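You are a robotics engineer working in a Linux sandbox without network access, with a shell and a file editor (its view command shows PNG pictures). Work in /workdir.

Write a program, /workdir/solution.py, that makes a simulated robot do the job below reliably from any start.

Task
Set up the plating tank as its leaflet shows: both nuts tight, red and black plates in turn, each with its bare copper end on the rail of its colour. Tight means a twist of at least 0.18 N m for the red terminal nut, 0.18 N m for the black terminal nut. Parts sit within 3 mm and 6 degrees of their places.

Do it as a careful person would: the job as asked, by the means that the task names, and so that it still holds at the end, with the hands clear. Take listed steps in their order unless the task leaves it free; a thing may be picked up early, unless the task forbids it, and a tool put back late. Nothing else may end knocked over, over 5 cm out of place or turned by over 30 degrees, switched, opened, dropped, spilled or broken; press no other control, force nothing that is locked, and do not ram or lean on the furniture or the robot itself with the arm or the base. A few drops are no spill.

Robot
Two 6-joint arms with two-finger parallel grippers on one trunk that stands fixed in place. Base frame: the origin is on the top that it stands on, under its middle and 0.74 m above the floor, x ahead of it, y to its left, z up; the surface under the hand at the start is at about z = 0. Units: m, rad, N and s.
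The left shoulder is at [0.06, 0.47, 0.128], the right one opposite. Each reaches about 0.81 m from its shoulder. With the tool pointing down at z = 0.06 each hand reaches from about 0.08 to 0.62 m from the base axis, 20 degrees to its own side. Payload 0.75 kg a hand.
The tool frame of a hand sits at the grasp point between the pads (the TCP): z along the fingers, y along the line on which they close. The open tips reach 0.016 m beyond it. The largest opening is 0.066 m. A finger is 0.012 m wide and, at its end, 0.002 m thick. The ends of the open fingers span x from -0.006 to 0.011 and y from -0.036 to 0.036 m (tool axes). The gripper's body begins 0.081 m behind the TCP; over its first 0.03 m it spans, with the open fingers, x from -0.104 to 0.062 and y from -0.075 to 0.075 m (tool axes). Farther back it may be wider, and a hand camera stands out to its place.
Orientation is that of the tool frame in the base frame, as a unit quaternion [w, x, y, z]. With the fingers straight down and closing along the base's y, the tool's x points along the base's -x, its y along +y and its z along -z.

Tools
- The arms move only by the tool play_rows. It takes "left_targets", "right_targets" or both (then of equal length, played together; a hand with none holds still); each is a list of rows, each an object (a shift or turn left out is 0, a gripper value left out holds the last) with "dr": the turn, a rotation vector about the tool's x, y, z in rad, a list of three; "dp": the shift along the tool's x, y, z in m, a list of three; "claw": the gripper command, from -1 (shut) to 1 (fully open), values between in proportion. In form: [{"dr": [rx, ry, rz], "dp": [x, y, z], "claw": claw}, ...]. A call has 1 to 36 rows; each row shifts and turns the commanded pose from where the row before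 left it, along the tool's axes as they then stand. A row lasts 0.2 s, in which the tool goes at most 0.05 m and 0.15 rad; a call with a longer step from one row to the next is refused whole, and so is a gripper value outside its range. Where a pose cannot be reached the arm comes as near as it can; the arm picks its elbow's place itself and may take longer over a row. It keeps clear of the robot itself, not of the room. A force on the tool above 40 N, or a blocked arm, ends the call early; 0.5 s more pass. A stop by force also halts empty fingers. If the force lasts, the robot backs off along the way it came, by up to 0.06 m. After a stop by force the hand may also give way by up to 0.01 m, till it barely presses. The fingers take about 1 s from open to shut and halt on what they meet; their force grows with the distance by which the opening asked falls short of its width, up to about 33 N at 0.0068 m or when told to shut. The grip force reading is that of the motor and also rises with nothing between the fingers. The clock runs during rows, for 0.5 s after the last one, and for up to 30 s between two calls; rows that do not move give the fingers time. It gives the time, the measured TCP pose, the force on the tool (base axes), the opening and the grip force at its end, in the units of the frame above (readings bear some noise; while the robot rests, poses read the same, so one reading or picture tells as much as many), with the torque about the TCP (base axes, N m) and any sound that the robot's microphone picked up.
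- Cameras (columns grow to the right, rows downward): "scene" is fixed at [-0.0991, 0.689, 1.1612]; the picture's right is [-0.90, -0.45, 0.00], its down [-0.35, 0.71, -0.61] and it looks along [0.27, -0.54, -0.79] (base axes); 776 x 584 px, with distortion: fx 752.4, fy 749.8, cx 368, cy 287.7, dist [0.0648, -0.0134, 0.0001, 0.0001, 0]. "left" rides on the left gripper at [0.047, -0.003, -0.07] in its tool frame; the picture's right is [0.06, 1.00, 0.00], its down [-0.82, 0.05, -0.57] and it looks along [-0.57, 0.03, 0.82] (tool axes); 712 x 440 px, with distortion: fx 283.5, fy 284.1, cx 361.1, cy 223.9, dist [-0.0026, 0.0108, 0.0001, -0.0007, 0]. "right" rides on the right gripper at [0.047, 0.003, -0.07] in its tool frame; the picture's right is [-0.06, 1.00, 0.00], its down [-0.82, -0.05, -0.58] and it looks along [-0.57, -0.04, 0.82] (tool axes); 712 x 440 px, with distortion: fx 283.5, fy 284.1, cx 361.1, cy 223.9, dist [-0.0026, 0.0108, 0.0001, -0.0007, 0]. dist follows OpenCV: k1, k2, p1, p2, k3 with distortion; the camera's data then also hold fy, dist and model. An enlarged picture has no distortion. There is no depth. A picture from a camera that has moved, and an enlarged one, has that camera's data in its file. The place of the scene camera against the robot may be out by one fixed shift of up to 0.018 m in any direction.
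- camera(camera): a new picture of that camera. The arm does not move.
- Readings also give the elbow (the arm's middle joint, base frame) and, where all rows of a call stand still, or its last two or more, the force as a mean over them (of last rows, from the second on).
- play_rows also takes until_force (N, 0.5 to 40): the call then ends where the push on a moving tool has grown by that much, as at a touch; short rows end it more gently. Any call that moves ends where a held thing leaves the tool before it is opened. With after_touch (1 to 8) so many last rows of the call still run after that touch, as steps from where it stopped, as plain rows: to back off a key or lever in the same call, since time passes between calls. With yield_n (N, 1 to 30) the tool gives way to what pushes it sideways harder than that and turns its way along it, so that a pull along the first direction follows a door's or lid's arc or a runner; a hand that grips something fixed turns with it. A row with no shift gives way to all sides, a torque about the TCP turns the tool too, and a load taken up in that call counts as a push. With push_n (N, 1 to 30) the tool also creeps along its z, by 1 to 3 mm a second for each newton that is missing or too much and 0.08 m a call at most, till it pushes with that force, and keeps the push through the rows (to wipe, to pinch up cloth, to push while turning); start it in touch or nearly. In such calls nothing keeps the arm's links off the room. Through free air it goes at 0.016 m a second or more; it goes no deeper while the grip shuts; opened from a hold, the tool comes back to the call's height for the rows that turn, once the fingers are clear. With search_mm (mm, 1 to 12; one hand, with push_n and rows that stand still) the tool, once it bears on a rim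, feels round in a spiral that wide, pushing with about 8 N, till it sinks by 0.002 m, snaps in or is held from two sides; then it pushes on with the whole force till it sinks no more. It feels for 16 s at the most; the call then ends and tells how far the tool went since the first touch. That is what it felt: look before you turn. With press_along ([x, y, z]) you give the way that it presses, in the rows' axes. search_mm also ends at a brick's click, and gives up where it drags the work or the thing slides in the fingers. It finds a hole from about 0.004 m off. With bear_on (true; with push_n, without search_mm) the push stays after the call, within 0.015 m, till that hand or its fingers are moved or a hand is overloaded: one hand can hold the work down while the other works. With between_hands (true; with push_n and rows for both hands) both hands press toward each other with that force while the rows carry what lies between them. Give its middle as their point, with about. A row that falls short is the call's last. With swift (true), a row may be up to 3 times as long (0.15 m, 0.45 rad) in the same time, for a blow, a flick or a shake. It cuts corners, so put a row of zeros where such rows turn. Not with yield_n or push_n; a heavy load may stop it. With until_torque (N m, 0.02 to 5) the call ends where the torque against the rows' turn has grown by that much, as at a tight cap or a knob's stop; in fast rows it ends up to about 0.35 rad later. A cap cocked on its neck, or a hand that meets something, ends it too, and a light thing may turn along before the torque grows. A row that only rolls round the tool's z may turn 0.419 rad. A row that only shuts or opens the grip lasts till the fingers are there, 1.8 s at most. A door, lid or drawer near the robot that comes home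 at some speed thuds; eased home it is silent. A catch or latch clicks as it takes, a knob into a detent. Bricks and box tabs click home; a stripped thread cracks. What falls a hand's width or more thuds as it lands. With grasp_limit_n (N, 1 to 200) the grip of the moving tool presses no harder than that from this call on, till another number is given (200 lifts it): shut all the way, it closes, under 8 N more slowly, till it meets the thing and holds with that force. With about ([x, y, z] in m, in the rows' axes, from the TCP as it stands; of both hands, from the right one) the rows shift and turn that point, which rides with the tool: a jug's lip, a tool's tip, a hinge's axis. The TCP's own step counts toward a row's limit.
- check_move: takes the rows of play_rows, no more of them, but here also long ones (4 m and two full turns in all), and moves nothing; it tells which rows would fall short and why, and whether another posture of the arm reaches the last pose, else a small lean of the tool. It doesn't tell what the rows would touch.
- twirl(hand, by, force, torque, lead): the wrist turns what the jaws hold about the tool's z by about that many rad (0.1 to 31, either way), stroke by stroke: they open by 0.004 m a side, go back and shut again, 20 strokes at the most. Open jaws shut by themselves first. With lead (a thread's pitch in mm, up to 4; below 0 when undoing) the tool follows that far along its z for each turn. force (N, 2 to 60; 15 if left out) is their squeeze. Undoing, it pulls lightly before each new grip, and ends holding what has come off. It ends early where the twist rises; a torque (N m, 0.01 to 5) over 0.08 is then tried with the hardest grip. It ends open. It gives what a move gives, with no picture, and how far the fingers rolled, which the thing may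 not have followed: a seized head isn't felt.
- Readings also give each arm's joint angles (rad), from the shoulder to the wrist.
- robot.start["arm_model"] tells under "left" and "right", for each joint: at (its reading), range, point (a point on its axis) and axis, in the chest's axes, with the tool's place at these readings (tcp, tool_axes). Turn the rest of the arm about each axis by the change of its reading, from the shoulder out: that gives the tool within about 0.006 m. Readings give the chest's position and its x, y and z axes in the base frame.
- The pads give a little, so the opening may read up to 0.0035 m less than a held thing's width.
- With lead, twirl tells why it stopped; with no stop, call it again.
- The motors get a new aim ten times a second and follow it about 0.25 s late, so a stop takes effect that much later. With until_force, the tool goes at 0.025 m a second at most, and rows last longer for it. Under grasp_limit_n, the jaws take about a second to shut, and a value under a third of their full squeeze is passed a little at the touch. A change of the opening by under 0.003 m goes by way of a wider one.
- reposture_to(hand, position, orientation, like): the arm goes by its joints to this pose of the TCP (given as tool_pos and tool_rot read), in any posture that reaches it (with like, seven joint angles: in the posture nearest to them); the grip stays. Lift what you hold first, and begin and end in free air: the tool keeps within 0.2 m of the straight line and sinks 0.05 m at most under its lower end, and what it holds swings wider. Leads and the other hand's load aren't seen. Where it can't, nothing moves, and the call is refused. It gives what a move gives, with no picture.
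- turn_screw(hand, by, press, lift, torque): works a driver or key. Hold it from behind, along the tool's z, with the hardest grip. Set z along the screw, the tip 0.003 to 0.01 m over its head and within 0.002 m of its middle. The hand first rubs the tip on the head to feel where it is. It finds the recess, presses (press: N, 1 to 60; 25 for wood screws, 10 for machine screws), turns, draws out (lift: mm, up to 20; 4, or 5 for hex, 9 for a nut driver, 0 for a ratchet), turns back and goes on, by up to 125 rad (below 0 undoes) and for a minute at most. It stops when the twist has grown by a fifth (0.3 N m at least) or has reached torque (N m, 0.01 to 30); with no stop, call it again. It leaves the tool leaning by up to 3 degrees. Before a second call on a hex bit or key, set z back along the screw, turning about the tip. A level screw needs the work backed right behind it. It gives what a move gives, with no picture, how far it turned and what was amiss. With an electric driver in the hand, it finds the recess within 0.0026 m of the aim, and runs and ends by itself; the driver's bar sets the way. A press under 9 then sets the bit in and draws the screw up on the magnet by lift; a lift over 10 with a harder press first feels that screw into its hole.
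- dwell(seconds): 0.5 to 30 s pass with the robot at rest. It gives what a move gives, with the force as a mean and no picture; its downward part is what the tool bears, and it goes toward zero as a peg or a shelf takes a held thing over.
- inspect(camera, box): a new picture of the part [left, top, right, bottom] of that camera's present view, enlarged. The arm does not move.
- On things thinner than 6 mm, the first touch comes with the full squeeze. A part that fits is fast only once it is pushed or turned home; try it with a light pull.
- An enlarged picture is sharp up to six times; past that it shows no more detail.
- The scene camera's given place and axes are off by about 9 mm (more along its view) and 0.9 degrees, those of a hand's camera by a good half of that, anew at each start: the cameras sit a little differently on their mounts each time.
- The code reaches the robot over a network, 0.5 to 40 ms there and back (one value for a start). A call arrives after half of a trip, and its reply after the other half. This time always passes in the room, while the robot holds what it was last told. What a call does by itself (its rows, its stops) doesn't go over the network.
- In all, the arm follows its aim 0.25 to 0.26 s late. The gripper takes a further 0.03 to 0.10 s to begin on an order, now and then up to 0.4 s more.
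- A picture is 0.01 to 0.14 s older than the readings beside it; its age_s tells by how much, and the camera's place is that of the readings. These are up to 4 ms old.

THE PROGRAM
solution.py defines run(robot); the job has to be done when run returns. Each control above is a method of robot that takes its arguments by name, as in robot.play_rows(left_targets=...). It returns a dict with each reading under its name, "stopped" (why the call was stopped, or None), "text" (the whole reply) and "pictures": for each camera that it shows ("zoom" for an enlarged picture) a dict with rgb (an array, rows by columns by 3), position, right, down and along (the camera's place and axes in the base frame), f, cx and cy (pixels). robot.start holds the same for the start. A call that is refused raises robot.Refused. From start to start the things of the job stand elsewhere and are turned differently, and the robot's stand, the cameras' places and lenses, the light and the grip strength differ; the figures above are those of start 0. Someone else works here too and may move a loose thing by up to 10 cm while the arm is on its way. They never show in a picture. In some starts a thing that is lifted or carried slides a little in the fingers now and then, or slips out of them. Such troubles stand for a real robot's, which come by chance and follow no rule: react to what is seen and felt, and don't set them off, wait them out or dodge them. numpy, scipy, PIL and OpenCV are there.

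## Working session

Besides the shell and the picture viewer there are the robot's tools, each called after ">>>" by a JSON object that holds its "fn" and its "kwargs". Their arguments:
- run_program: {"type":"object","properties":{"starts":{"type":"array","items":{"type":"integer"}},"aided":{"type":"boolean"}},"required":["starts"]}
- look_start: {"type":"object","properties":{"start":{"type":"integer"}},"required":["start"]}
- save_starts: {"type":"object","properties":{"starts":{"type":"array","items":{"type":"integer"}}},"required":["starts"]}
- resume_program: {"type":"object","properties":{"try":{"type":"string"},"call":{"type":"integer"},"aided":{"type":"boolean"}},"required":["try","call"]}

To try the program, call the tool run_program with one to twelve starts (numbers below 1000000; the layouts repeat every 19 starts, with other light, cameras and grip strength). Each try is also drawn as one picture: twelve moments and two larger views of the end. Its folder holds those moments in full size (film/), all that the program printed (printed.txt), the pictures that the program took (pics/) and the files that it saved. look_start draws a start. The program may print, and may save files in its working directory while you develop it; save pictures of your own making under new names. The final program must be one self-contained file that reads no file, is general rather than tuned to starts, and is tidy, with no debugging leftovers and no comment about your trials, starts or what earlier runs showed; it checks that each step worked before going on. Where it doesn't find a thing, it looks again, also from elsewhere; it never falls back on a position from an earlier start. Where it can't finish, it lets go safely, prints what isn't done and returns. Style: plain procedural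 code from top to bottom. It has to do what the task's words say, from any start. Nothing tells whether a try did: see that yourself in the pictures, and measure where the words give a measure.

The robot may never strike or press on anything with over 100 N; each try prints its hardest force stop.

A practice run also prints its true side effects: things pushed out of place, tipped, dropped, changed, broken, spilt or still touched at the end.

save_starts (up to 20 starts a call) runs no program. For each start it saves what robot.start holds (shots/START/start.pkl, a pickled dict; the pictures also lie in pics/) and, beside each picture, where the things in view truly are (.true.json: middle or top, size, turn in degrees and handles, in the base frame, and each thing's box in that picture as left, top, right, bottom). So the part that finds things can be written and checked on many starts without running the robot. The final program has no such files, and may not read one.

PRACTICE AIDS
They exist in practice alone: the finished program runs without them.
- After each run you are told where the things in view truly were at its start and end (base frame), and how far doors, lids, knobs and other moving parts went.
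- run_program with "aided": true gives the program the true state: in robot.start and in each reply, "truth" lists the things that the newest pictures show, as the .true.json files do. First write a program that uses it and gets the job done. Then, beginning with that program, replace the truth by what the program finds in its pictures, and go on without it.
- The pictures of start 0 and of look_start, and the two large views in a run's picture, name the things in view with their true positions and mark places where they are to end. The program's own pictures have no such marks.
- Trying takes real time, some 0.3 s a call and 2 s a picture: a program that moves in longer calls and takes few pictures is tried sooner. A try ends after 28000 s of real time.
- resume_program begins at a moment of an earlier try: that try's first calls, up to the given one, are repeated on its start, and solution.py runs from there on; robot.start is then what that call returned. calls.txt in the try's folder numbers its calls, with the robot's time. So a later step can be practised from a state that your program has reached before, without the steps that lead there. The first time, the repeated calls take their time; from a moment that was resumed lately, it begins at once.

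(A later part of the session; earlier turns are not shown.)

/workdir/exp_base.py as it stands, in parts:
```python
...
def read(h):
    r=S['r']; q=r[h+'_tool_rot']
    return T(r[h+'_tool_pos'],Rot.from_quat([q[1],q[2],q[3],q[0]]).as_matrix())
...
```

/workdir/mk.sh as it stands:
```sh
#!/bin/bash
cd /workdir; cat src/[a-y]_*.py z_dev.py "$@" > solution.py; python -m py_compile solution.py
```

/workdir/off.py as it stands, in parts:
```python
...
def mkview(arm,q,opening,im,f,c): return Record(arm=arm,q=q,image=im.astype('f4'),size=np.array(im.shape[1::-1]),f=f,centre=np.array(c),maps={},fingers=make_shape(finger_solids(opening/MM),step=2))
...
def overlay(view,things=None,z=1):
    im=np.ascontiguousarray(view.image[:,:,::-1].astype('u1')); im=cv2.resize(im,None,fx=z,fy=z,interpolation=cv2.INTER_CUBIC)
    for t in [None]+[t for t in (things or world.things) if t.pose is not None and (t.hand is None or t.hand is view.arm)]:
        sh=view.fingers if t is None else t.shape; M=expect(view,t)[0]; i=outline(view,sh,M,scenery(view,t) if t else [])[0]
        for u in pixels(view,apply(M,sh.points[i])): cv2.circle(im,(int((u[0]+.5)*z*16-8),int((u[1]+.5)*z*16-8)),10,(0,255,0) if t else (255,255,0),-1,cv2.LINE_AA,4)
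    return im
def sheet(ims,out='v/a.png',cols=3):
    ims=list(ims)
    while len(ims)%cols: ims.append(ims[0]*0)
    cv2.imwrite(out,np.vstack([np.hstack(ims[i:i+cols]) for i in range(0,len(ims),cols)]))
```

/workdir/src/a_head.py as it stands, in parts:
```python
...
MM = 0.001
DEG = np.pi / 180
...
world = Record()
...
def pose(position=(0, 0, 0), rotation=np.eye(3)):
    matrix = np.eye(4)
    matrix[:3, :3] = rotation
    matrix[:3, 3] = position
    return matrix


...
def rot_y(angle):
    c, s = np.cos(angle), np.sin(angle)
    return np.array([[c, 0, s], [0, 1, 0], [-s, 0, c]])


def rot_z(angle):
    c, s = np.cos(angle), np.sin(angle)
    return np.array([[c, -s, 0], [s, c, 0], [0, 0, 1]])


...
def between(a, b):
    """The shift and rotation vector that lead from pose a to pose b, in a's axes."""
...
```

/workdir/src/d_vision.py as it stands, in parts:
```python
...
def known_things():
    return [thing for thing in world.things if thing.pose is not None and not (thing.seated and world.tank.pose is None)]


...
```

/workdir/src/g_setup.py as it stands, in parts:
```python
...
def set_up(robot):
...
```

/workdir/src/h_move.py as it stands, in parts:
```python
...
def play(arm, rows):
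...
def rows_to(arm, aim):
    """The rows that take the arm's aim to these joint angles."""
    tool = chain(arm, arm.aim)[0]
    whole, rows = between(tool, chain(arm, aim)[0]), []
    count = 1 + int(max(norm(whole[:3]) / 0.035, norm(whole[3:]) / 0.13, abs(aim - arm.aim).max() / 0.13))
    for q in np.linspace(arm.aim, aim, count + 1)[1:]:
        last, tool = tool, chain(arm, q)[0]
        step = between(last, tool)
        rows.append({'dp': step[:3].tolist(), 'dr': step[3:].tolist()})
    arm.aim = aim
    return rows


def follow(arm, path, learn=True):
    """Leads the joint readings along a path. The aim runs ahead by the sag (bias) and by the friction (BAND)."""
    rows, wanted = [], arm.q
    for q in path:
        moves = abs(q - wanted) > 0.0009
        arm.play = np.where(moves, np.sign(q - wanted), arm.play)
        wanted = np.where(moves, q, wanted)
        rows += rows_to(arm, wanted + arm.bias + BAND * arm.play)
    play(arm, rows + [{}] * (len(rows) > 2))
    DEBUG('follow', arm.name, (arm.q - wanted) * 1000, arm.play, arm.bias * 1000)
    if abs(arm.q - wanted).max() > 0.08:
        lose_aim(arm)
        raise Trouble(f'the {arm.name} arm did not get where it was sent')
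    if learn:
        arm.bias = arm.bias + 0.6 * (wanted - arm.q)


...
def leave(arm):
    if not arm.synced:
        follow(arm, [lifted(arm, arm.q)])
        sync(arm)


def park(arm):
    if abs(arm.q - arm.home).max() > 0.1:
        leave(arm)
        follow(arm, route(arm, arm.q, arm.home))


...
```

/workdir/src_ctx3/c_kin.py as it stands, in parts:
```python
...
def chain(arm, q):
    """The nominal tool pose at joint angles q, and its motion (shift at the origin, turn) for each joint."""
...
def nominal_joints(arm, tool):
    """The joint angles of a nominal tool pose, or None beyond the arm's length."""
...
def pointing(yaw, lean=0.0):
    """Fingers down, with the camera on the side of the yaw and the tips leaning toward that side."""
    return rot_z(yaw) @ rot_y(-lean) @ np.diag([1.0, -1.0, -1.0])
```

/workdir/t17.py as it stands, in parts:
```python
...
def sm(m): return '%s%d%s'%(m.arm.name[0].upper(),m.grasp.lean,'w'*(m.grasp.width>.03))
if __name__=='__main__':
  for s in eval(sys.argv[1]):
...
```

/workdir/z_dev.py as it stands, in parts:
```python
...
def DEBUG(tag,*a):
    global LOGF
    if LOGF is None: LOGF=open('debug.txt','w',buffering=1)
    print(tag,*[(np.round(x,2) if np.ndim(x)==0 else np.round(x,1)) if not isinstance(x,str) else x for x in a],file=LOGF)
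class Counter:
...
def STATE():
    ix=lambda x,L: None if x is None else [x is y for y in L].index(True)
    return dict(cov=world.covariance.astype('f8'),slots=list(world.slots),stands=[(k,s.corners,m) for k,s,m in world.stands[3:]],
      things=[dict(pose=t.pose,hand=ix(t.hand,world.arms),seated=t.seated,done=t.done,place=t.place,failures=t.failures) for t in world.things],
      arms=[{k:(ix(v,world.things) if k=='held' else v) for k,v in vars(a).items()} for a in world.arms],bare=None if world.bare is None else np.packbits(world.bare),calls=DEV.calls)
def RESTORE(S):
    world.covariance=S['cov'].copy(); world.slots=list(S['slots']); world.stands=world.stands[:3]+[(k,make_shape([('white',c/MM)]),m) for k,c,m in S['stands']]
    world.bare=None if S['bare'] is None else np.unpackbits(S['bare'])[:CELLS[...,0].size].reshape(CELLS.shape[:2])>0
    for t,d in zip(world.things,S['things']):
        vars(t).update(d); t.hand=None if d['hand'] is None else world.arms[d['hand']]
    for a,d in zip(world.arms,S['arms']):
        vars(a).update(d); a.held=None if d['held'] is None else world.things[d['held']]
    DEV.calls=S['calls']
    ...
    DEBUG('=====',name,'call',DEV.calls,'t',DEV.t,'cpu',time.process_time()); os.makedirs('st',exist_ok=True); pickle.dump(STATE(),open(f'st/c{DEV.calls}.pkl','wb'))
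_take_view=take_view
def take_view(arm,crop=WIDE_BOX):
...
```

```bash
cd /workdir; cat > sv.py <<'E'
# python sv.py run n1 n2 ... : overlays (green = estimate after this view, magenta = before)
from off import *
import off
_dbg=DEBUG; exec(open('/workdir/z_dev.py').read().split('_take_view=')[0],vars(off)); off.DEBUG=_dbg
from off import STATE,RESTORE
_start=None
def rundir(r): return r if '/' in r else sorted(glob.glob(f'/workdir/runs/*_start{r}'))[-1]
def fresh():
    global _start
    _start=_start or pickle.load(open('/workdir/shots/0/start.pkl','rb')); set_up(Record(start=_start))
def loadv(r,n,after=False):
    d=rundir(r); D=pickle.load(open(f'{d}/st/v{n}.pkl','rb'))
    if not hasattr(world,'arms'): fresh()
    RESTORE(D['S']); arm=world.arms[D['arm']=='right']
    return mkview(arm,D['q'],D['opening'],cv2.imdecode(D['png'],1),D['f'],D['c'])
def loadc(r,n):
    if not hasattr(world,'arms'): fresh()
    RESTORE(pickle.load(open(f'{rundir(r)}/st/c{n}.pkl','rb')))
def named(n): return [t for t in world.things if t.name==n][0]
if __name__=='__main__':
    ims=[]; r=None; z=1; cols=2
    for a in sys.argv[1:]:
        if a.startswith('s'): r=a[1:]; continue
        if a.startswith('runs'): r=a; continue
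        if a.startswith('z'): z=float(a[1:]); continue
        if a.startswith('c'): cols=int(a[1:]); continue
        v=loadv(r,int(a)); im=overlay(v,known_things(),z=z); cv2.putText(im,f'{r[-6:]}:{a}',(5,18),0,.6,(0,255,255),2); ims.append(im)
    h,w=max(i.shape[0] for i in ims),max(i.shape[1] for i in ims)
    sheet([cv2.copyMakeBorder(i,0,h-i.shape[0],0,w-i.shape[1],0) for i in ims],cols=min(cols,len(ims)))
E
sed -n '/=====/,$p' runs/013_start0/debug.txt | grep -v '^follow' | cut -c1-170 | head -150
```

```text
===== sparger call 35 t 103.5 cpu 20.35
plan sparger left -16 270 0.71 direct
view 12 left call 38 [240.9 215.2 213.2]
track sparger left 0.74 0.47 11.3 [  1.   0.  -1.  -4. -20.   2.] [1. 1. 1. 7. 7. 6.]
settle 1 1.2
view 13 left call 41 [236.4 218.8 183.6]
track sparger left 0.71 0.47 5.04 [ 0.  1. -1. -2. -9.  3.] [1. 1. 1. 6. 6. 6.]
settle 0 0.75
view 14 left call 43 [237.1 218.3 153.9]
track sparger left 0.68 0.47 1.28 [-0.  0. -1. -0. -3.  1.] [1. 1. 1. 6. 5. 5.]
settle 2 1.05
lower 25.03 [ 0.9 -0.9  2.1]
lower 20.86 [ 0.6 -1.   1.4]
lower 16.69 [ 0.9 -0.9  1.8]
lower 12.52 [ 0.2 -0.1  2. ]
lower 8.34 [ 0.3 -0.8  2.3]
lower 4.17 [ 0.4 -0.7  3.2]
TROUBLE sparger the fingers were held up over the sparger
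===== red rail call 55 t 140.5 cpu 21.48
plan red rail left -16 270 5.88 direct
view 15 left call 58 [377.9 369.6 169.7]
track red rail left 0.79 0.59 4.68 [-1. -1.  2. -9. 12. -1.] [ 1.  1.  1. 16.  9.  6.]
settle 1 0.73
view 16 left call 61 [378.1 365.3  81.7]
track red rail left 0.92 0.84 0.63 [-0. -0.  0.  0.  3. -1.] [ 1.  1.  1. 12.  6.  5.]
settle 1 1.36
view 17 left call 64 [377.1 366.6  50.8]
track red rail left 0.9 0.81 3.92 [-1. -0. -0.  1.  2. -3.] [0. 0. 0. 9. 5. 5.]
settle 1 0.55
lower 14.5 [ 1.6 -1.2  1.6]
lower 10.87 [ 1.1 -0.7  1.7]
lower 7.25 [ 1.1 -1.   2.1]
lower 3.62 [1.1 0.6 1.5]
lower 0.0 [0.6 1.6 1. ]
gripped red rail 38.2 38.8 [-1.5 -1.1 -0.3  0.3  0.8 -2.2]
view 18 left call 76 [376.9 366.8 185.2]
track red rail left 0.88 0.68 0.13 [ 0.  0.  0.  3.  0. -1.] [ 1.  2.  2. 37. 11. 11.]
view 19 left call 79 [291.8 -99.8 151.3]
track red rail left 0.81 0.63 1.02 [  0.  -0.   0. -13.   1.   1.] [ 0.  1.  1. 15.  3.  3.]
track tank left 0.99 1.08 7.38 [ 0. -1. -4. -5.  2. -1.] [2. 1. 2. 5. 4. 4.]
settle 6 0.91
view 20 left call 87 [290.3 -98.7 139.6]
track red rail left 0.8 0.61 1.46 [ 0. -0.  0. -6. -2.  1.] [ 0.  1.  1. 14.  3.  3.]
track tank left 0.88 0.73 58.47 [-1.  2.  2.  2.  1.  2.] [0. 0. 0. 3. 3. 3.]
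track tank left 0.95 0.78 5.07 [ 0.  0.  4.  5. -1.  0.] [2. 2. 2. 6. 6. 6.]
line_up red rail 18.5 1.24
settle 4 0.34
view 21 left call 92 [290.5 -98.8 142.8]
track red rail left 0.8 0.61 0.67 [ 0. -0.  0. -4. -2.  0.] [ 0.  1.  1. 14.  3.  3.]
track tank left 0.93 0.77 11.1 [-0. -0. -1. -3.  1. -0.] [0. 0. 0. 3. 3. 3.]
line_up red rail 18.5 0.64
lower 18.75 [-0.2  0.1 -7.3]
lower 15.0 [ 0.   0.5 -3.3]
lower 11.25 [ 0.4  0.4 -3.6]
lower 7.5 [-0.8  0.4 -1.7]
lower 3.75 [-0.1 -0.3  1.4]
lower 0.0 [-0.1 -0.3  5.2]
left red rail 1.22 [ 0.2  0.6  1.2 17.3 -0.4 -2.5]
view 22 left call 103 [291.2 -95.6 172.6]
track tank left 0.92 0.58 6.02 [-0.  1.  0.  3.  1.  1.] [0. 0. 0. 2. 3. 3.]
track red rail left 0.92 0.84 0.15 [-0. -0. -0.  3.  1.  1.] [ 1.  1.  1. 27. 27. 27.]
placed red rail 1.01 1.18 [-0.1  0.5  0.9 20.4  1.1 -1.6]
===== black rail call 104 t 192.3 cpu 23.12
plan black rail left 0 0 2.46 direct
view 23 left call 107 [375.4 289.2 168.8]
track black rail left 0.93 0.5 1.53 [-0.  1.  1.  5.  3.  0.] [ 1.  1.  1. 15.  8.  6.]
settle 1 1.52
view 24 left call 110 [373.8 285.1  81.4]
track black rail left 0.88 0.45 1.0 [ 0.  0.  0.  2.  0. -2.] [ 1.  1.  1. 13.  7.  5.]
settle 0 1.43
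view 25 left call 112 [375.2 286.9  50.3]
track black rail left 0.79 0.4 0.9 [-0.  0.  0.  2. -1.  0.] [ 0.  0.  1. 11.  6.  5.]
settle 1 0.72
lower 11.43 [0.5 0.8 0.6]
lower 7.62 [0.7 1.3 0.8]
lower 3.81 [ 0.3  0.1 -0.1]
lower 0.0 [ 0.3 -0.5  0.5]
gripped black rail 13.6 13.6 [-0.  -0.3  0.3 -2.7  4.4  4.1]
view 26 left call 123 [371.9 284.7 168.5]
track black rail left 0.78 0.35 0.13 [ 0.  0.  1. -1. -3.  2.] [ 2.  1.  2. 11. 37. 11.]
view 27 left call 125 [235.5 -13.2 170.6]
track black rail left 0.78 0.35 0.11 [ 0. -0.  0. -1.  3. -0.] [ 1.  0.  1.  8. 12.  3.]
track tank left 1.0 0.27 0.18 [ 0.  0. -0.  0.  1. -1.] [1. 1. 1. 4. 4. 4.]
track red rail left 0.92 0.35 1.28 [-0. -1. -0. -2.  1. -1.] [ 1.  1.  1. 13.  5.  5.]
settle 6 0.74
view 28 left call 133 [234.2 -15.6 133.7]
track black rail left 0.74 0.29 0.04 [ 0. -0. -0. -0. -1. -0.] [ 1.  0.  1.  7. 11.  3.]
track tank left 0.98 0.36 0.66 [-0. -0.  0.  2. -0. -1.] [0. 0. 1. 3. 3. 3.]
track red rail left 0.93 0.26 1.39 [-0. -0. -0. -8.  0. -0.] [ 0.  0.  0. 11.  4.  4.]
line_up black rail 18.5 0.84
lower 18.75 [-0.8  0.2 -0.7]
lower 15.0 [ 0.1  0.3 -0. ]
lower 11.25 [0.3 0.8 1.2]
lower 7.5 [0.  0.7 3. ]
left black rail 6.51 [ 0.4  0.7  6.4 -4.3  0.8 -0.6]
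view 29 left call 142 [233.4 -13.  176.3]
track tank left 0.96 0.58 1.26 [-0.  0.  0.  2. -0.  0.] [0. 0. 0. 3. 3. 3.]
track black rail left 0.56 0.22 8.23 [  2.  -1.  -1.  27. -30.  -4.] [ 1.  1.  1. 27. 27. 27.]
placed black rail 5.82 2.11 [  -2.1    0.6    5.4   45.4   35.4 3136.9]
===== red nut call 143 t 238.8 cpu 24.81
plan red nut left 8 255 1.5 [165.  45.   0.]
view 30 left call 147 [472.1 108.4 172.9]
track red nut left 1.0 0.1 0.23 [-0.  1. -1. 15. -3.  3.] [ 2.  2.  3. 52. 51. 67.]
settle 2 1.22
view 31 left call 151 [472.2 110.3  69.5]
track red nut left 0.9 0.09 2.88 [-0.  1.  1. 12. -5. -6.] [ 1.  1.  2. 42. 43. 64.]
settle 1 0.99
view 32 left call 154 [471.4 109.5  38.4]
track red nut left 0.76 0.07 2.68 [ -1.  -0.  -0.   7. -13.   6.] [ 1.  1.  1. 37. 35. 64.]
settle 0 0.58
lower 10.22 [ 0.8  0.2 -2. ]
lower 6.81 [ 0.1 -0.1 -0.6]
lower 3.41 [-0.6  0.6 -1.3]
lower 0.0 [-1.   0.4  0.6]
gripped red nut 25.0 25.6 [ 0.7  0.5 -0.5  3.4  1.3  1.3]
view 33 left call 164 [470.6 108.6 176.4]
track red nut left 0.76 0.07 0.7 [-0. -0.  1.  1.  1. -0.] [ 1.  2.  2. 36. 14. 11.]
view 34 left call 168 [164.6  49.8 174.1]
track red nut left 0.61 0.06 0.08 [ 0.  0.  0.  5. -1. -0.] [ 0.  1.  1. 30. 13. 11.]
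track red nut left 0.64 0.06 0.07 [ 0.  0.  0. 18. -4. -0.] [ 1.  2.  2. 74. 23. 13.]
track red nut left 0.64 0.06 0.02 [ 0.  0.  0. 30. -5. -0.] [  2.   7.   6. 265.  76.  29.]
TROUBLE red nut the red nut does not show in the fingers as it should
```

```bash
cd /workdir; export OMP_NUM_THREADS=1; sed -n '/^view 19/,/^left red rail/p' runs/013_start0/debug.txt | grep -v '^track' | cut -c1-170; python sv.py s0 14 19 20 21 28 29 33 34
```

```text
view 19 left call 79 [291.8 -99.8 151.3]
follow left [-0.2 12.9  1.7  1.4  0.5 -0.7] [ 1. -1.  1.  1. -1.  1.] [ -1.3 -28.1   2.3   0.4  -3.3   1. ]
follow left [ 0.7 12.8 -5.7 -1.1  4.6  2. ] [ 1. -1. -1. -1. -1.  1.] [ -1.1 -35.9   1.2  -0.5  -3.6   1.4]
follow left [-0.1 12.3 -9.8  0.8  8.1  1.3] [ 1. -1.  1.  1. -1. -1.] [ -1.6 -43.6   4.6   0.2  -6.4   0.2]
follow left [ 0.   1.3 -3.3  1.   5.3 -0.7] [ 1. -1.  1.  1. -1. -1.] [ -1.5 -50.9  10.5  -0.3 -11.2  -0.6]
follow left [ 0.  -5.4  8.6  1.9 -2.1 -2. ] [ 1. -1.  1. -1. -1. -1.] [ -1.6 -51.7  12.5  -0.9 -14.4  -0.2]
follow left [ 0.2 -5.6 -1.8 -1.1  2.8 -2.7] [ 1.  1. -1. -1.  1.  1.] [ -1.6 -48.5   7.4  -2.  -13.2   1. ]
follow left [ 0.3 -5.8  8.3  1.  -7.2  1.3] [ 1.  1.  1.  1. -1.  1.] [ -1.7 -45.1   8.5  -1.4 -14.9   2.6]
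settle 6 0.91
view 20 left call 87 [290.3 -98.7 139.6]
line_up red rail 18.5 1.24
follow left [ -0.2  -9.8  26.4  -1.8 -13.4   0. ] [ 1. -1.  1. -1. -1.  1.] [ -1.9 -41.7   3.5  -2.  -10.6   1.8]
follow left [ -0.1 -12.7  17.8  -1.8  -9.2   0. ] [ 1.  1. -1.  1.  1.  1.] [ -1.7 -35.8 -12.4  -0.9  -2.5   1.8]
follow left [  0.6 -11.4  -6.7  -0.3   4.6   1. ] [ 1.  1. -1.  1.  1.  1.] [ -1.7 -28.2 -23.1   0.1   3.    1.8]
follow left [ 0.3  3.6 -7.4  0.1  5.6  1.6] [ 1.  1.  1.  1. -1. -1.] [ -2.  -21.3 -19.    0.3   0.3   1.2]
settle 4 0.34
view 21 left call 92 [290.5 -98.8 142.8]
line_up red rail 18.5 0.64
follow left [ -0.1  11.2 -18.6   1.2  10.    0.3] [ 1. -1.  1. -1. -1. -1.] [ -2.2 -23.5 -14.6   0.2  -3.1   0.3]
follow left [ -0.3   4.   15.5   1.1 -12.   -2. ] [ 1. -1.  1. -1. -1. -1.] [ -2.1 -30.2  -3.5  -0.5  -9.1   0.1]
lower 18.75 [-0.2  0.1 -7.3]
follow left [ 0.1  5.5 -0.8 -0.8  3.1 -2.4] [ 1. -1.  1. -1. -1.  1.] [ -2.  -32.2  -8.5  -1.   -4.1   1.2]
lower 15.0 [ 0.   0.5 -3.3]
follow left [  0.4  -1.5  14.6  -2.9 -11.7   2.2] [ 1. -1.  1. -1. -1.  1.] [ -2.  -35.   -8.1  -0.6  -5.7   2.4]
lower 11.25 [ 0.4  0.4 -3.6]
follow left [ 0.8 -0.9  5.7 -0.2 -1.6  1.9] [ 1. -1.  1.  1. -1. -1.] [ -2.1 -34.2  -8.5   1.1  -4.1   1.3]
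lower 7.5 [-0.8  0.4 -1.7]
follow left [ 1.  -3.   1.6 -2.  -2.8 -1.4] [-1. -1.  1.  1. -1. -1.] [ -2.7 -34.   -8.5   1.3  -4.1   0.3]
lower 3.75 [-0.1 -0.3  1.4]
follow left [  0.4 -11.7   6.6  -0.3  -7.1  -1.7] [-1.  1.  1.  1. -1.  1.] [ -2.7 -34.   -8.5   1.3  -4.1   0.3]
lower 0.0 [-0.1 -0.3  5.2]
left red rail 1.22 [ 0.2  0.6  1.2 17.3 -0.4 -2.5]
```

View /workdir/v/a.png

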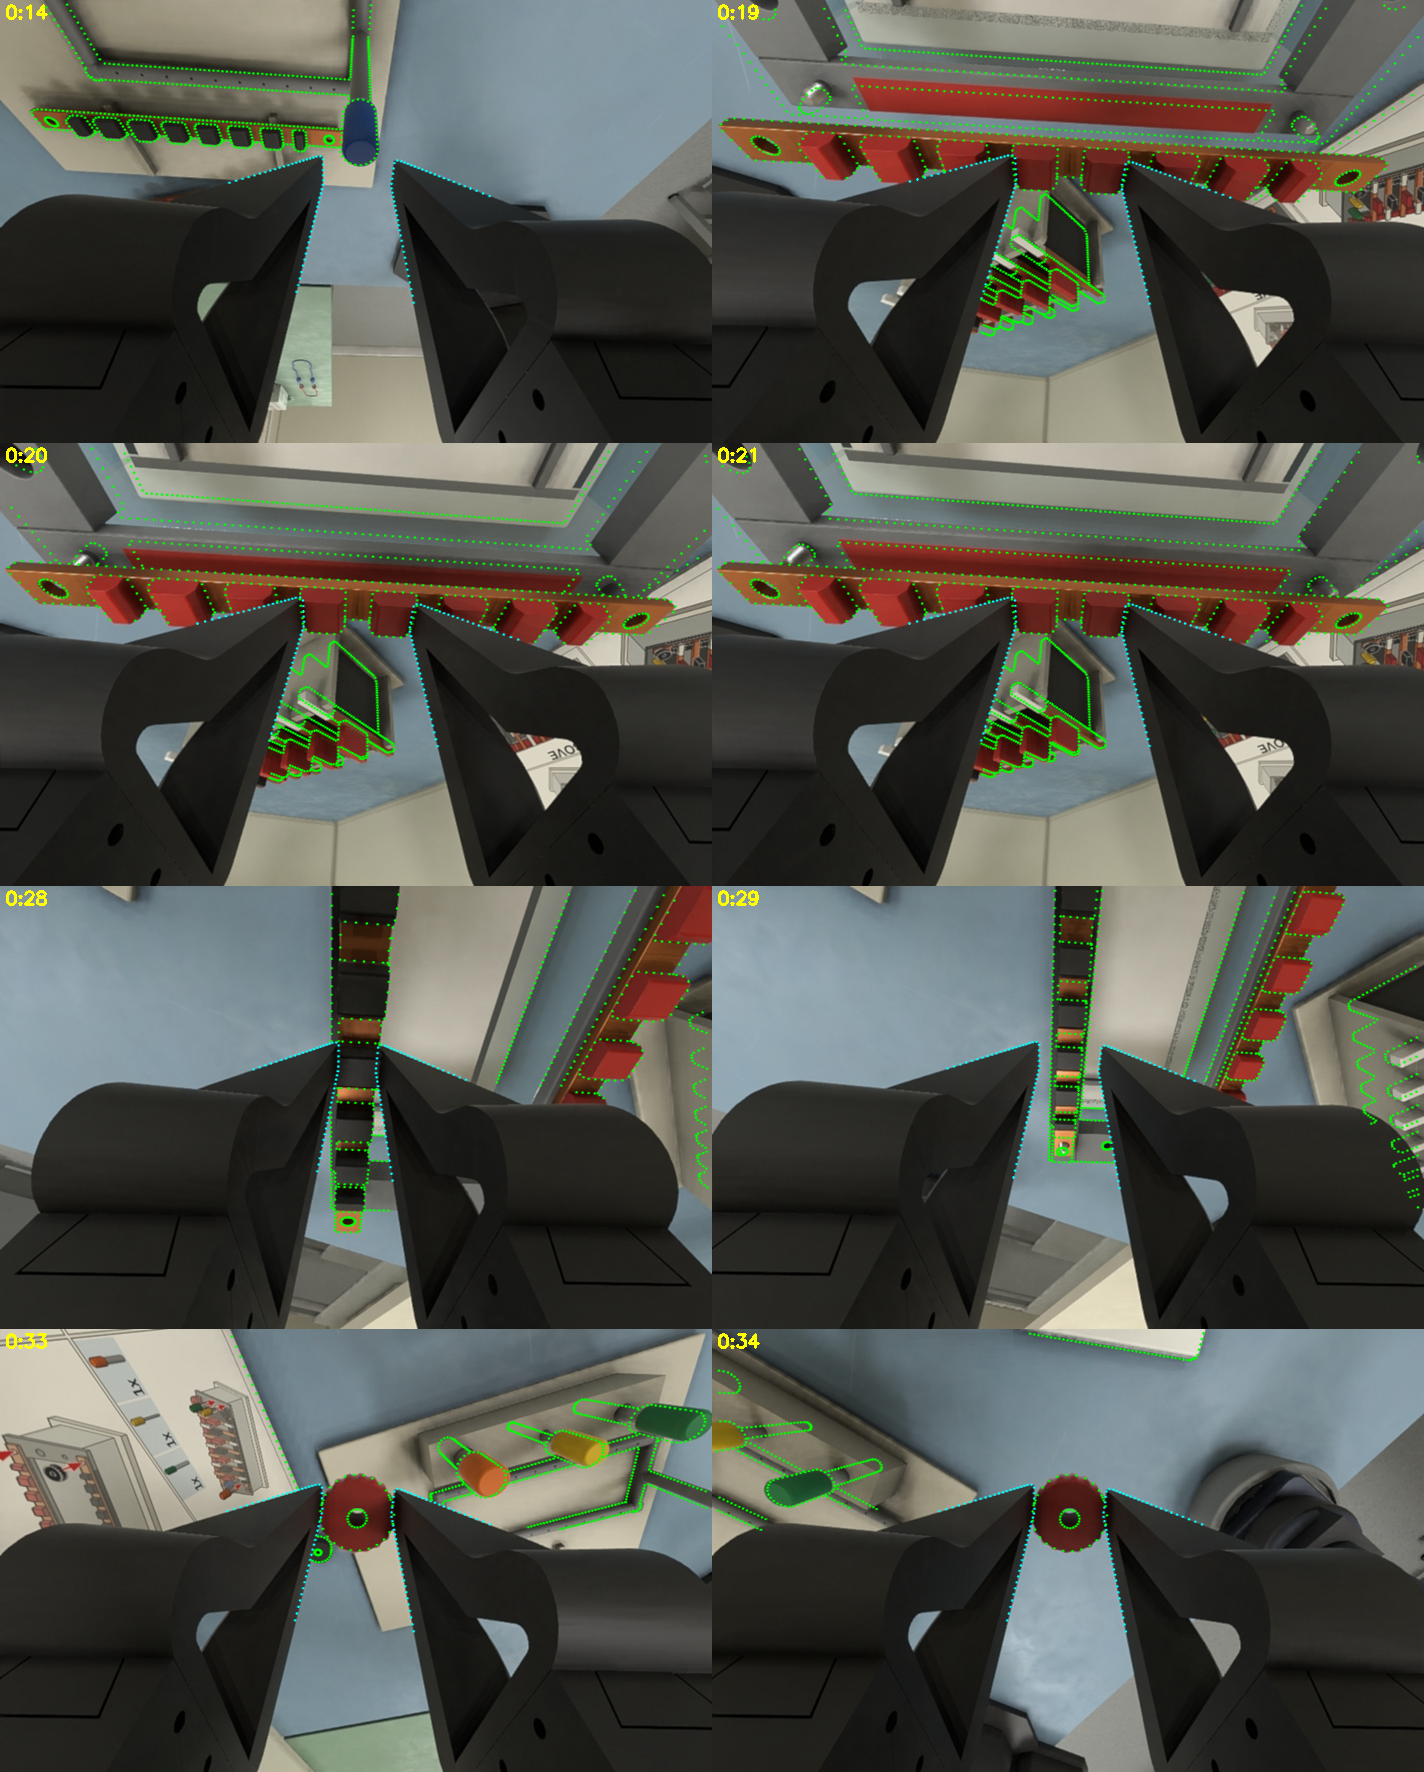

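```bash
cd /workdir; cat > z_e9.py <<'E'
def run(robot):
    set_up(Counter(robot)); D=[]
    def go(arm,q,tag,extra=0):
        play(arm,rows_to(arm,q)+[{}]*extra); D.append((arm.name,tag,DEV.t,arm.aim.copy(),arm.q.copy(),DEV.last[arm.name+'_wrist_force']))
    for arm in world.arms:
        park(world.arms[arm.side>0]); leave(arm)
        for k,(r,lean,yaw) in enumerate([(.25,0,0),(.35,0,90),(.44,0,180),(.50,0,0),(.53,0,-90),(.62,30,0),(.67,45,180),(.3,-35,0)]):
            h=-arm.side*(60 if r>.4 else 30)*DEG
            def tool(dr=0,dz=0,dt=0): return pose(arm.shoulder*[1,1,0]+rot_z(h)@[r+dr,dt,.19+dz],rot_z(h)@rot_y(-lean*DEG)@pointing(yaw*DEG*.9))
            if nominal_joints(arm,tool(.012,.02)) is None: print('skip',k); continue
            go(arm,nominal_joints(arm,tool(0,.02)),(k,'go'),2)
            for z in [*range(16,-17,-4),*range(-12,21,4),*range(16,-1,-4)]: go(arm,nominal_joints(arm,tool(0,z*MM)),(k,'z'))
            for x in [*range(2,9,2),*range(6,-9,-2),*range(-6,1,2)]: go(arm,nominal_joints(arm,tool(x*MM,0,x*MM)),(k,'r'))
            for _ in range(4): go(arm,arm.aim,(k,'w'),3)
    pickle.dump(D,open('fr.pkl','wb'))
E
./mk.sh z_e9.py
```

```text
(no output)
```

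>>> {"fn": "run_program", "kwargs": {"starts": [0,7]}}

```text
start 0: the program crashed; ended at 562 s after 302 calls; force stops 0; side effects: none; picture: runs/014_start0/film.png
truly, at the start (base frame, m): plating tank middle [0.268, -0.053, 0.054], turned -153.0 degrees; air sparger middle [0.319, 0.217, 0.069], turned 0.0 degrees; red bus rail middle [0.369, 0.367, 0.016], turned -159.0 degrees; black bus rail middle [0.355, 0.287, 0.023], turned 0.0 degrees; anode plate middle [0.365, -0.237, 0.062], turned -114.0 degrees; cathode plate middle [0.312, -0.354, 0.062], turned -114.0 degrees; anode plate middle [0.351, -0.266, 0.062], turned -114.0 degrees; cathode plate middle [0.299, -0.383, 0.062], turned -114.0 degrees; anode plate middle [0.338, -0.295, 0.062], turned -114.0 degrees; cathode plate middle [0.286, -0.412, 0.062], turned -114.0 degrees; anode plate middle [0.325, -0.325, 0.062], turned -114.0 degrees; immersion heater middle [0.395, 0.145, 0.053], turned -90.0 degrees; stem thermometer middle [0.34, 0.145, 0.053], turned -90.0 degrees; reference probe middle [0.29, 0.145, 0.053], turned -90.0 degrees; red terminal nut middle [0.468, 0.112, 0.009], turned 66.0 degrees; black terminal nut middle [0.53, 0.209, 0.009], turned -104.0 degrees
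truly, at the end (base frame, m): plating tank middle [0.268, -0.053, 0.054], turned -153.0 degrees; air sparger middle [0.319, 0.217, 0.069], turned 0.0 degrees; red bus rail middle [0.369, 0.367, 0.016], turned -159.0 degrees; black bus rail middle [0.355, 0.287, 0.023], turned 0.0 degrees; anode plate middle [0.365, -0.237, 0.062], turned -114.0 degrees; cathode plate middle [0.312, -0.354, 0.062], turned -114.0 degrees; anode plate middle [0.351, -0.266, 0.062], turned -114.0 degrees; cathode plate middle [0.299, -0.383, 0.062], turned -114.0 degrees; anode plate middle [0.338, -0.295, 0.062], turned -114.0 degrees; cathode plate middle [0.286, -0.412, 0.062], turned -114.0 degrees; anode plate middle [0.325, -0.325, 0.062], turned -114.0 degrees; immersion heater middle [0.395, 0.145, 0.053], turned -90.0 degrees; stem thermometer middle [0.34, 0.145, 0.053], turned -90.0 degrees; reference probe middle [0.29, 0.145, 0.053], turned -90.0 degrees; red terminal nut middle [0.468, 0.112, 0.009], turned 66.0 degrees; black terminal nut middle [0.53, 0.209, 0.009], turned -104.0 degrees
skip 4
Traceback (most recent call last):
  File "solution.py", line 1445, in run
    go(arm,nominal_joints(arm,tool(0,.02)),(k,'go'),2)
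    ~~^^^^^^^^^^^^^^^^^^^^^^^^^^^^^^^^^^^^^^^^^^^^^^^^
  File "solution.py", line 1438, in go
    play(arm,rows_to(arm,q)+[{}]*extra); D.append((arm.name,tag,DEV.t,arm.aim.copy(),arm.q.copy(),DEV.last[arm.name+'_wrist_force']))
    ~~~~^^^^^^^^^^^^^^^^^^^^^^^^^^^^^^^
  File "solution.py", line 840, in play
    reply = world.robot.play_rows(**{arm.name + '_targets': rows[first:first + 36]})
  File "solution.py", line 1411, in call
    out=getattr(s.r,n)(**k); DEV.calls+=1; DEV.t=out.get('t',DEV.t); DEV.last=out
Refused: row 1 steps farther than a row can; nothing moved

start 7: the program crashed; ended at 556 s after 302 calls; force stops 0; side effects: none; picture: runs/014_start7/film.png
truly, at the start (base frame, m): plating tank middle [0.3, -0.104, 0.054], turned -88.0 degrees; air sparger middle [0.319, 0.167, 0.069], turned 0.0 degrees; red bus rail middle [0.44, 0.316, 0.012], turned 10.0 degrees; black bus rail middle [0.447, 0.108, 0.015], turned 97.0 degrees; anode plate middle [0.326, -0.283, 0.062], turned -89.0 degrees; cathode plate middle [0.328, -0.411, 0.062], turned -89.0 degrees; anode plate middle [0.327, -0.315, 0.062], turned -89.0 degrees; cathode plate middle [0.329, -0.443, 0.062], turned -89.0 degrees; anode plate middle [0.327, -0.347, 0.062], turned -89.0 degrees; cathode plate middle [0.329, -0.475, 0.062], turned -89.0 degrees; anode plate middle [0.328, -0.379, 0.062], turned -89.0 degrees; immersion heater middle [0.395, 0.095, 0.053], turned -90.0 degrees; stem thermometer middle [0.34, 0.095, 0.053], turned -90.0 degrees; reference probe middle [0.29, 0.095, 0.053], turned -90.0 degrees; red terminal nut middle [0.514, 0.254, 0.009], turned -169.0 degrees; black terminal nut middle [0.446, -0.117, 0.009], turned 48.0 degrees
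truly, at the end (base frame, m): plating tank middle [0.3, -0.104, 0.054], turned -88.0 degrees; air sparger middle [0.319, 0.167, 0.069], turned 0.0 degrees; red bus rail middle [0.44, 0.316, 0.012], turned 10.0 degrees; black bus rail middle [0.447, 0.108, 0.015], turned 97.0 degrees; anode plate middle [0.326, -0.283, 0.062], turned -89.0 degrees; cathode plate middle [0.328, -0.411, 0.062], turned -89.0 degrees; anode plate middle [0.327, -0.315, 0.062], turned -89.0 degrees; cathode plate middle [0.329, -0.443, 0.062], turned -89.0 degrees; anode plate middle [0.327, -0.347, 0.062], turned -89.0 degrees; cathode plate middle [0.329, -0.475, 0.062], turned -89.0 degrees; anode plate middle [0.328, -0.379, 0.062], turned -89.0 degrees; stem thermometer middle [0.34, 0.095, 0.053], turned -90.0 degrees; reference probe middle [0.29, 0.095, 0.053], turned -90.0 degrees; red terminal nut middle [0.514, 0.254, 0.009], turned -169.0 degrees; black terminal nut middle [0.446, -0.117, 0.009], turned 48.0 degrees; plating tank leaflet middle [0.618, -0.16, 0.133], turned -91.0 degrees
skip 4
Traceback (most recent call last):
  File "solution.py", line 1445, in run
    go(arm,nominal_joints(arm,tool(0,.02)),(k,'go'),2)
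    ~~^^^^^^^^^^^^^^^^^^^^^^^^^^^^^^^^^^^^^^^^^^^^^^^^
  File "solution.py", line 1438, in go
    play(arm,rows_to(arm,q)+[{}]*extra); D.append((arm.name,tag,DEV.t,arm.aim.copy(),arm.q.copy(),DEV.last[arm.name+'_wrist_force']))
    ~~~~^^^^^^^^^^^^^^^^^^^^^^^^^^^^^^^
  File "solution.py", line 840, in play
    reply = world.robot.play_rows(**{arm.name + '_targets': rows[first:first + 36]})
  File "solution.py", line 1411, in call
    out=getattr(s.r,n)(**k); DEV.calls+=1; DEV.t=out.get('t',DEV.t); DEV.last=out
Refused: row 1 steps farther than a row can; nothing moved
```

```bash
cd /workdir; awk '{d=$2-p; p=$2; if(d>1.2) printf "%s:%.1f ",$1,d}' runs/014_start0/calls.txt | cut -c1-900; python - <<'E'
def sub(f,a,b,n=1):
    s=open(f).read(); assert a in s,(f,a); open(f,'w').write(s.replace(a,b) if n==0 else s.replace(a,b,n))
s=open('src/h_move.py').read()
a=s.index("    tool = chain(arm, arm.aim)[0]\n    whole, rows"); b=s.index("def follow")
s=s[:a]+'''    for count in range(1 + int(abs(aim - arm.aim).max() / 0.13), 200):
        tools = [chain(arm, q)[0] for q in np.linspace(arm.aim, aim, count + 1)]
        steps = [between(a, b) for a, b in zip(tools, tools[1:])]
        if all(norm(step[:3]) < 0.04 and norm(step[3:]) < 0.14 for step in steps):
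            break
    arm.aim = aim
    return [{'dp': step[:3].tolist(), 'dr': step[3:].tolist()} for step in steps]


'''+s[b:]
open('src/h_move.py','w').write(s)
sub('z_e9.py',"    pickle.dump(D,open('fr.pkl','wb'))","            pickle.dump(D,open('fr.pkl','wb'))")
sub('z_e9.py',"(.25,0,0),(.35,0,90),(.44,0,180),(.50,0,0),(.53,0,-90),(.62,30,0),(.67,45,180),(.3,-35,0)]):","(.25,0,0),(.35,0,90),(.44,0,180),(.50,0,0),(.62,30,0),(.67,45,180)][arm.side<0::1+(arm.side<0)]):")
E
./mk.sh z_e9.py
```

```text
1:1.3 3:4.0 6:6.9 30:7.7 31:3.2 38:7.7 39:3.1 48:1.4 49:1.3 50:1.3 51:1.3 52:3.1 92:1.3 93:1.3 94:1.3 95:1.4 96:3.2 136:1.3 137:1.3 138:1.3 139:1.3 140:6.0 142:7.7 143:3.1 144:7.8 145:3.1 148:7.8 149:3.1 150:7.8 151:3.1 156:7.8 157:3.1 158:7.7 159:3.1 162:7.7 163:3.1 164:7.8 165:3.1 168:7.7 169:3.2 170:7.7 171:3.1 182:7.7 183:3.4 190:7.7 191:3.1 192:1.4 193:1.3 194:1.3 195:1.3 196:2.0 197:7.7 198:3.1 199:7.7 200:3.2 201:7.8 202:3.1 203:7.7 204:3.1 207:7.7 208:3.1 210:7.7 211:3.1 212:7.9 213:3.2 215:7.8 216:3.1 219:7.8 220:3.1 221:7.9 222:3.1 223:7.8 224:3.1 225:7.9 226:3.1 227:7.9 228:3.1 229:7.7 230:3.1 231:7.8 232:3.2 233:7.7 234:3.1 244:7.9 245:3.1 252:7.8 253:3.1 254:1.3 255:1.4 256:1.3 257:1.3 258:6.3 298:1.3 299:1.3 300:1.4 301:1.3 
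```

>>> {"fn": "run_program", "kwargs": {"starts": [0,7]}}

```text
start 0: the program crashed; ended at 568 s after 302 calls; force stops 0; side effects: none; picture: runs/015_start0/film.png
truly, at the start (base frame, m): plating tank middle [0.268, -0.053, 0.054], turned -153.0 degrees; air sparger middle [0.319, 0.217, 0.069], turned 0.0 degrees; red bus rail middle [0.369, 0.367, 0.016], turned -159.0 degrees; black bus rail middle [0.355, 0.287, 0.023], turned 0.0 degrees; anode plate middle [0.365, -0.237, 0.062], turned -114.0 degrees; cathode plate middle [0.312, -0.354, 0.062], turned -114.0 degrees; anode plate middle [0.351, -0.266, 0.062], turned -114.0 degrees; cathode plate middle [0.299, -0.383, 0.062], turned -114.0 degrees; anode plate middle [0.338, -0.295, 0.062], turned -114.0 degrees; cathode plate middle [0.286, -0.412, 0.062], turned -114.0 degrees; anode plate middle [0.325, -0.325, 0.062], turned -114.0 degrees; immersion heater middle [0.395, 0.145, 0.053], turned -90.0 degrees; stem thermometer middle [0.34, 0.145, 0.053], turned -90.0 degrees; reference probe middle [0.29, 0.145, 0.053], turned -90.0 degrees; red terminal nut middle [0.468, 0.112, 0.009], turned 66.0 degrees; black terminal nut middle [0.53, 0.209, 0.009], turned -104.0 degrees
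truly, at the end (base frame, m): plating tank middle [0.268, -0.053, 0.054], turned -153.0 degrees; air sparger middle [0.319, 0.217, 0.069], turned 0.0 degrees; red bus rail middle [0.369, 0.367, 0.016], turned -159.0 degrees; black bus rail middle [0.355, 0.287, 0.023], turned 0.0 degrees; anode plate middle [0.365, -0.237, 0.062], turned -114.0 degrees; cathode plate middle [0.312, -0.354, 0.062], turned -114.0 degrees; anode plate middle [0.351, -0.266, 0.062], turned -114.0 degrees; cathode plate middle [0.299, -0.383, 0.062], turned -114.0 degrees; anode plate middle [0.338, -0.295, 0.062], turned -114.0 degrees; cathode plate middle [0.286, -0.412, 0.062], turned -114.0 degrees; anode plate middle [0.325, -0.325, 0.062], turned -114.0 degrees; immersion heater middle [0.395, 0.145, 0.053], turned -90.0 degrees; stem thermometer middle [0.34, 0.145, 0.053], turned -90.0 degrees; reference probe middle [0.29, 0.145, 0.053], turned -90.0 degrees; red terminal nut middle [0.468, 0.112, 0.009], turned 66.0 degrees; black terminal nut middle [0.53, 0.209, 0.009], turned -104.0 degrees
Traceback (most recent call last):
  File "solution.py", line 1438, in run
    park(world.arms[arm.side>0]); leave(arm)
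    ~~~~^^^^^^^^^^^^^^^^^^^^^^^^
  File "solution.py", line 1005, in park
    follow(arm, route(arm, arm.q, arm.home))
    ~~~~~~^^^^^^^^^^^^^^^^^^^^^^^^^^^^^^^^^^
  File "solution.py", line 870, in follow
    raise Trouble(f'the {arm.name} arm did not get where it was sent')
<run_path>.Trouble: the left arm did not get where it was sent

start 7: the program crashed; ended at 562 s after 302 calls; force stops 0; side effects: none; picture: runs/015_start7/film.png
truly, at the start (base frame, m): plating tank middle [0.3, -0.104, 0.054], turned -88.0 degrees; air sparger middle [0.319, 0.167, 0.069], turned 0.0 degrees; red bus rail middle [0.44, 0.316, 0.012], turned 10.0 degrees; black bus rail middle [0.447, 0.108, 0.015], turned 97.0 degrees; anode plate middle [0.326, -0.283, 0.062], turned -89.0 degrees; cathode plate middle [0.328, -0.411, 0.062], turned -89.0 degrees; anode plate middle [0.327, -0.315, 0.062], turned -89.0 degrees; cathode plate middle [0.329, -0.443, 0.062], turned -89.0 degrees; anode plate middle [0.327, -0.347, 0.062], turned -89.0 degrees; cathode plate middle [0.329, -0.475, 0.062], turned -89.0 degrees; anode plate middle [0.328, -0.379, 0.062], turned -89.0 degrees; immersion heater middle [0.395, 0.095, 0.053], turned -90.0 degrees; stem thermometer middle [0.34, 0.095, 0.053], turned -90.0 degrees; reference probe middle [0.29, 0.095, 0.053], turned -90.0 degrees; red terminal nut middle [0.514, 0.254, 0.009], turned -169.0 degrees; black terminal nut middle [0.446, -0.117, 0.009], turned 48.0 degrees
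truly, at the end (base frame, m): plating tank middle [0.3, -0.104, 0.054], turned -88.0 degrees; air sparger middle [0.319, 0.167, 0.069], turned 0.0 degrees; red bus rail middle [0.44, 0.316, 0.012], turned 10.0 degrees; black bus rail middle [0.447, 0.108, 0.015], turned 97.0 degrees; anode plate middle [0.326, -0.283, 0.062], turned -89.0 degrees; cathode plate middle [0.328, -0.411, 0.062], turned -89.0 degrees; anode plate middle [0.327, -0.315, 0.062], turned -89.0 degrees; cathode plate middle [0.329, -0.443, 0.062], turned -89.0 degrees; anode plate middle [0.327, -0.347, 0.062], turned -89.0 degrees; cathode plate middle [0.329, -0.475, 0.062], turned -89.0 degrees; anode plate middle [0.328, -0.379, 0.062], turned -89.0 degrees; immersion heater middle [0.395, 0.095, 0.053], turned -90.0 degrees; stem thermometer middle [0.34, 0.095, 0.053], turned -90.0 degrees; reference probe middle [0.29, 0.095, 0.053], turned -90.0 degrees; red terminal nut middle [0.514, 0.254, 0.009], turned -169.0 degrees; black terminal nut middle [0.446, -0.117, 0.009], turned 48.0 degrees
Traceback (most recent call last):
  File "solution.py", line 1438, in run
    park(world.arms[arm.side>0]); leave(arm)
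    ~~~~^^^^^^^^^^^^^^^^^^^^^^^^
  File "solution.py", line 1005, in park
    follow(arm, route(arm, arm.q, arm.home))
    ~~~~~~^^^^^^^^^^^^^^^^^^^^^^^^^^^^^^^^^^
  File "solution.py", line 870, in follow
    raise Trouble(f'the {arm.name} arm did not get where it was sent')
<run_path>.Trouble: the left arm did not get where it was sent
```

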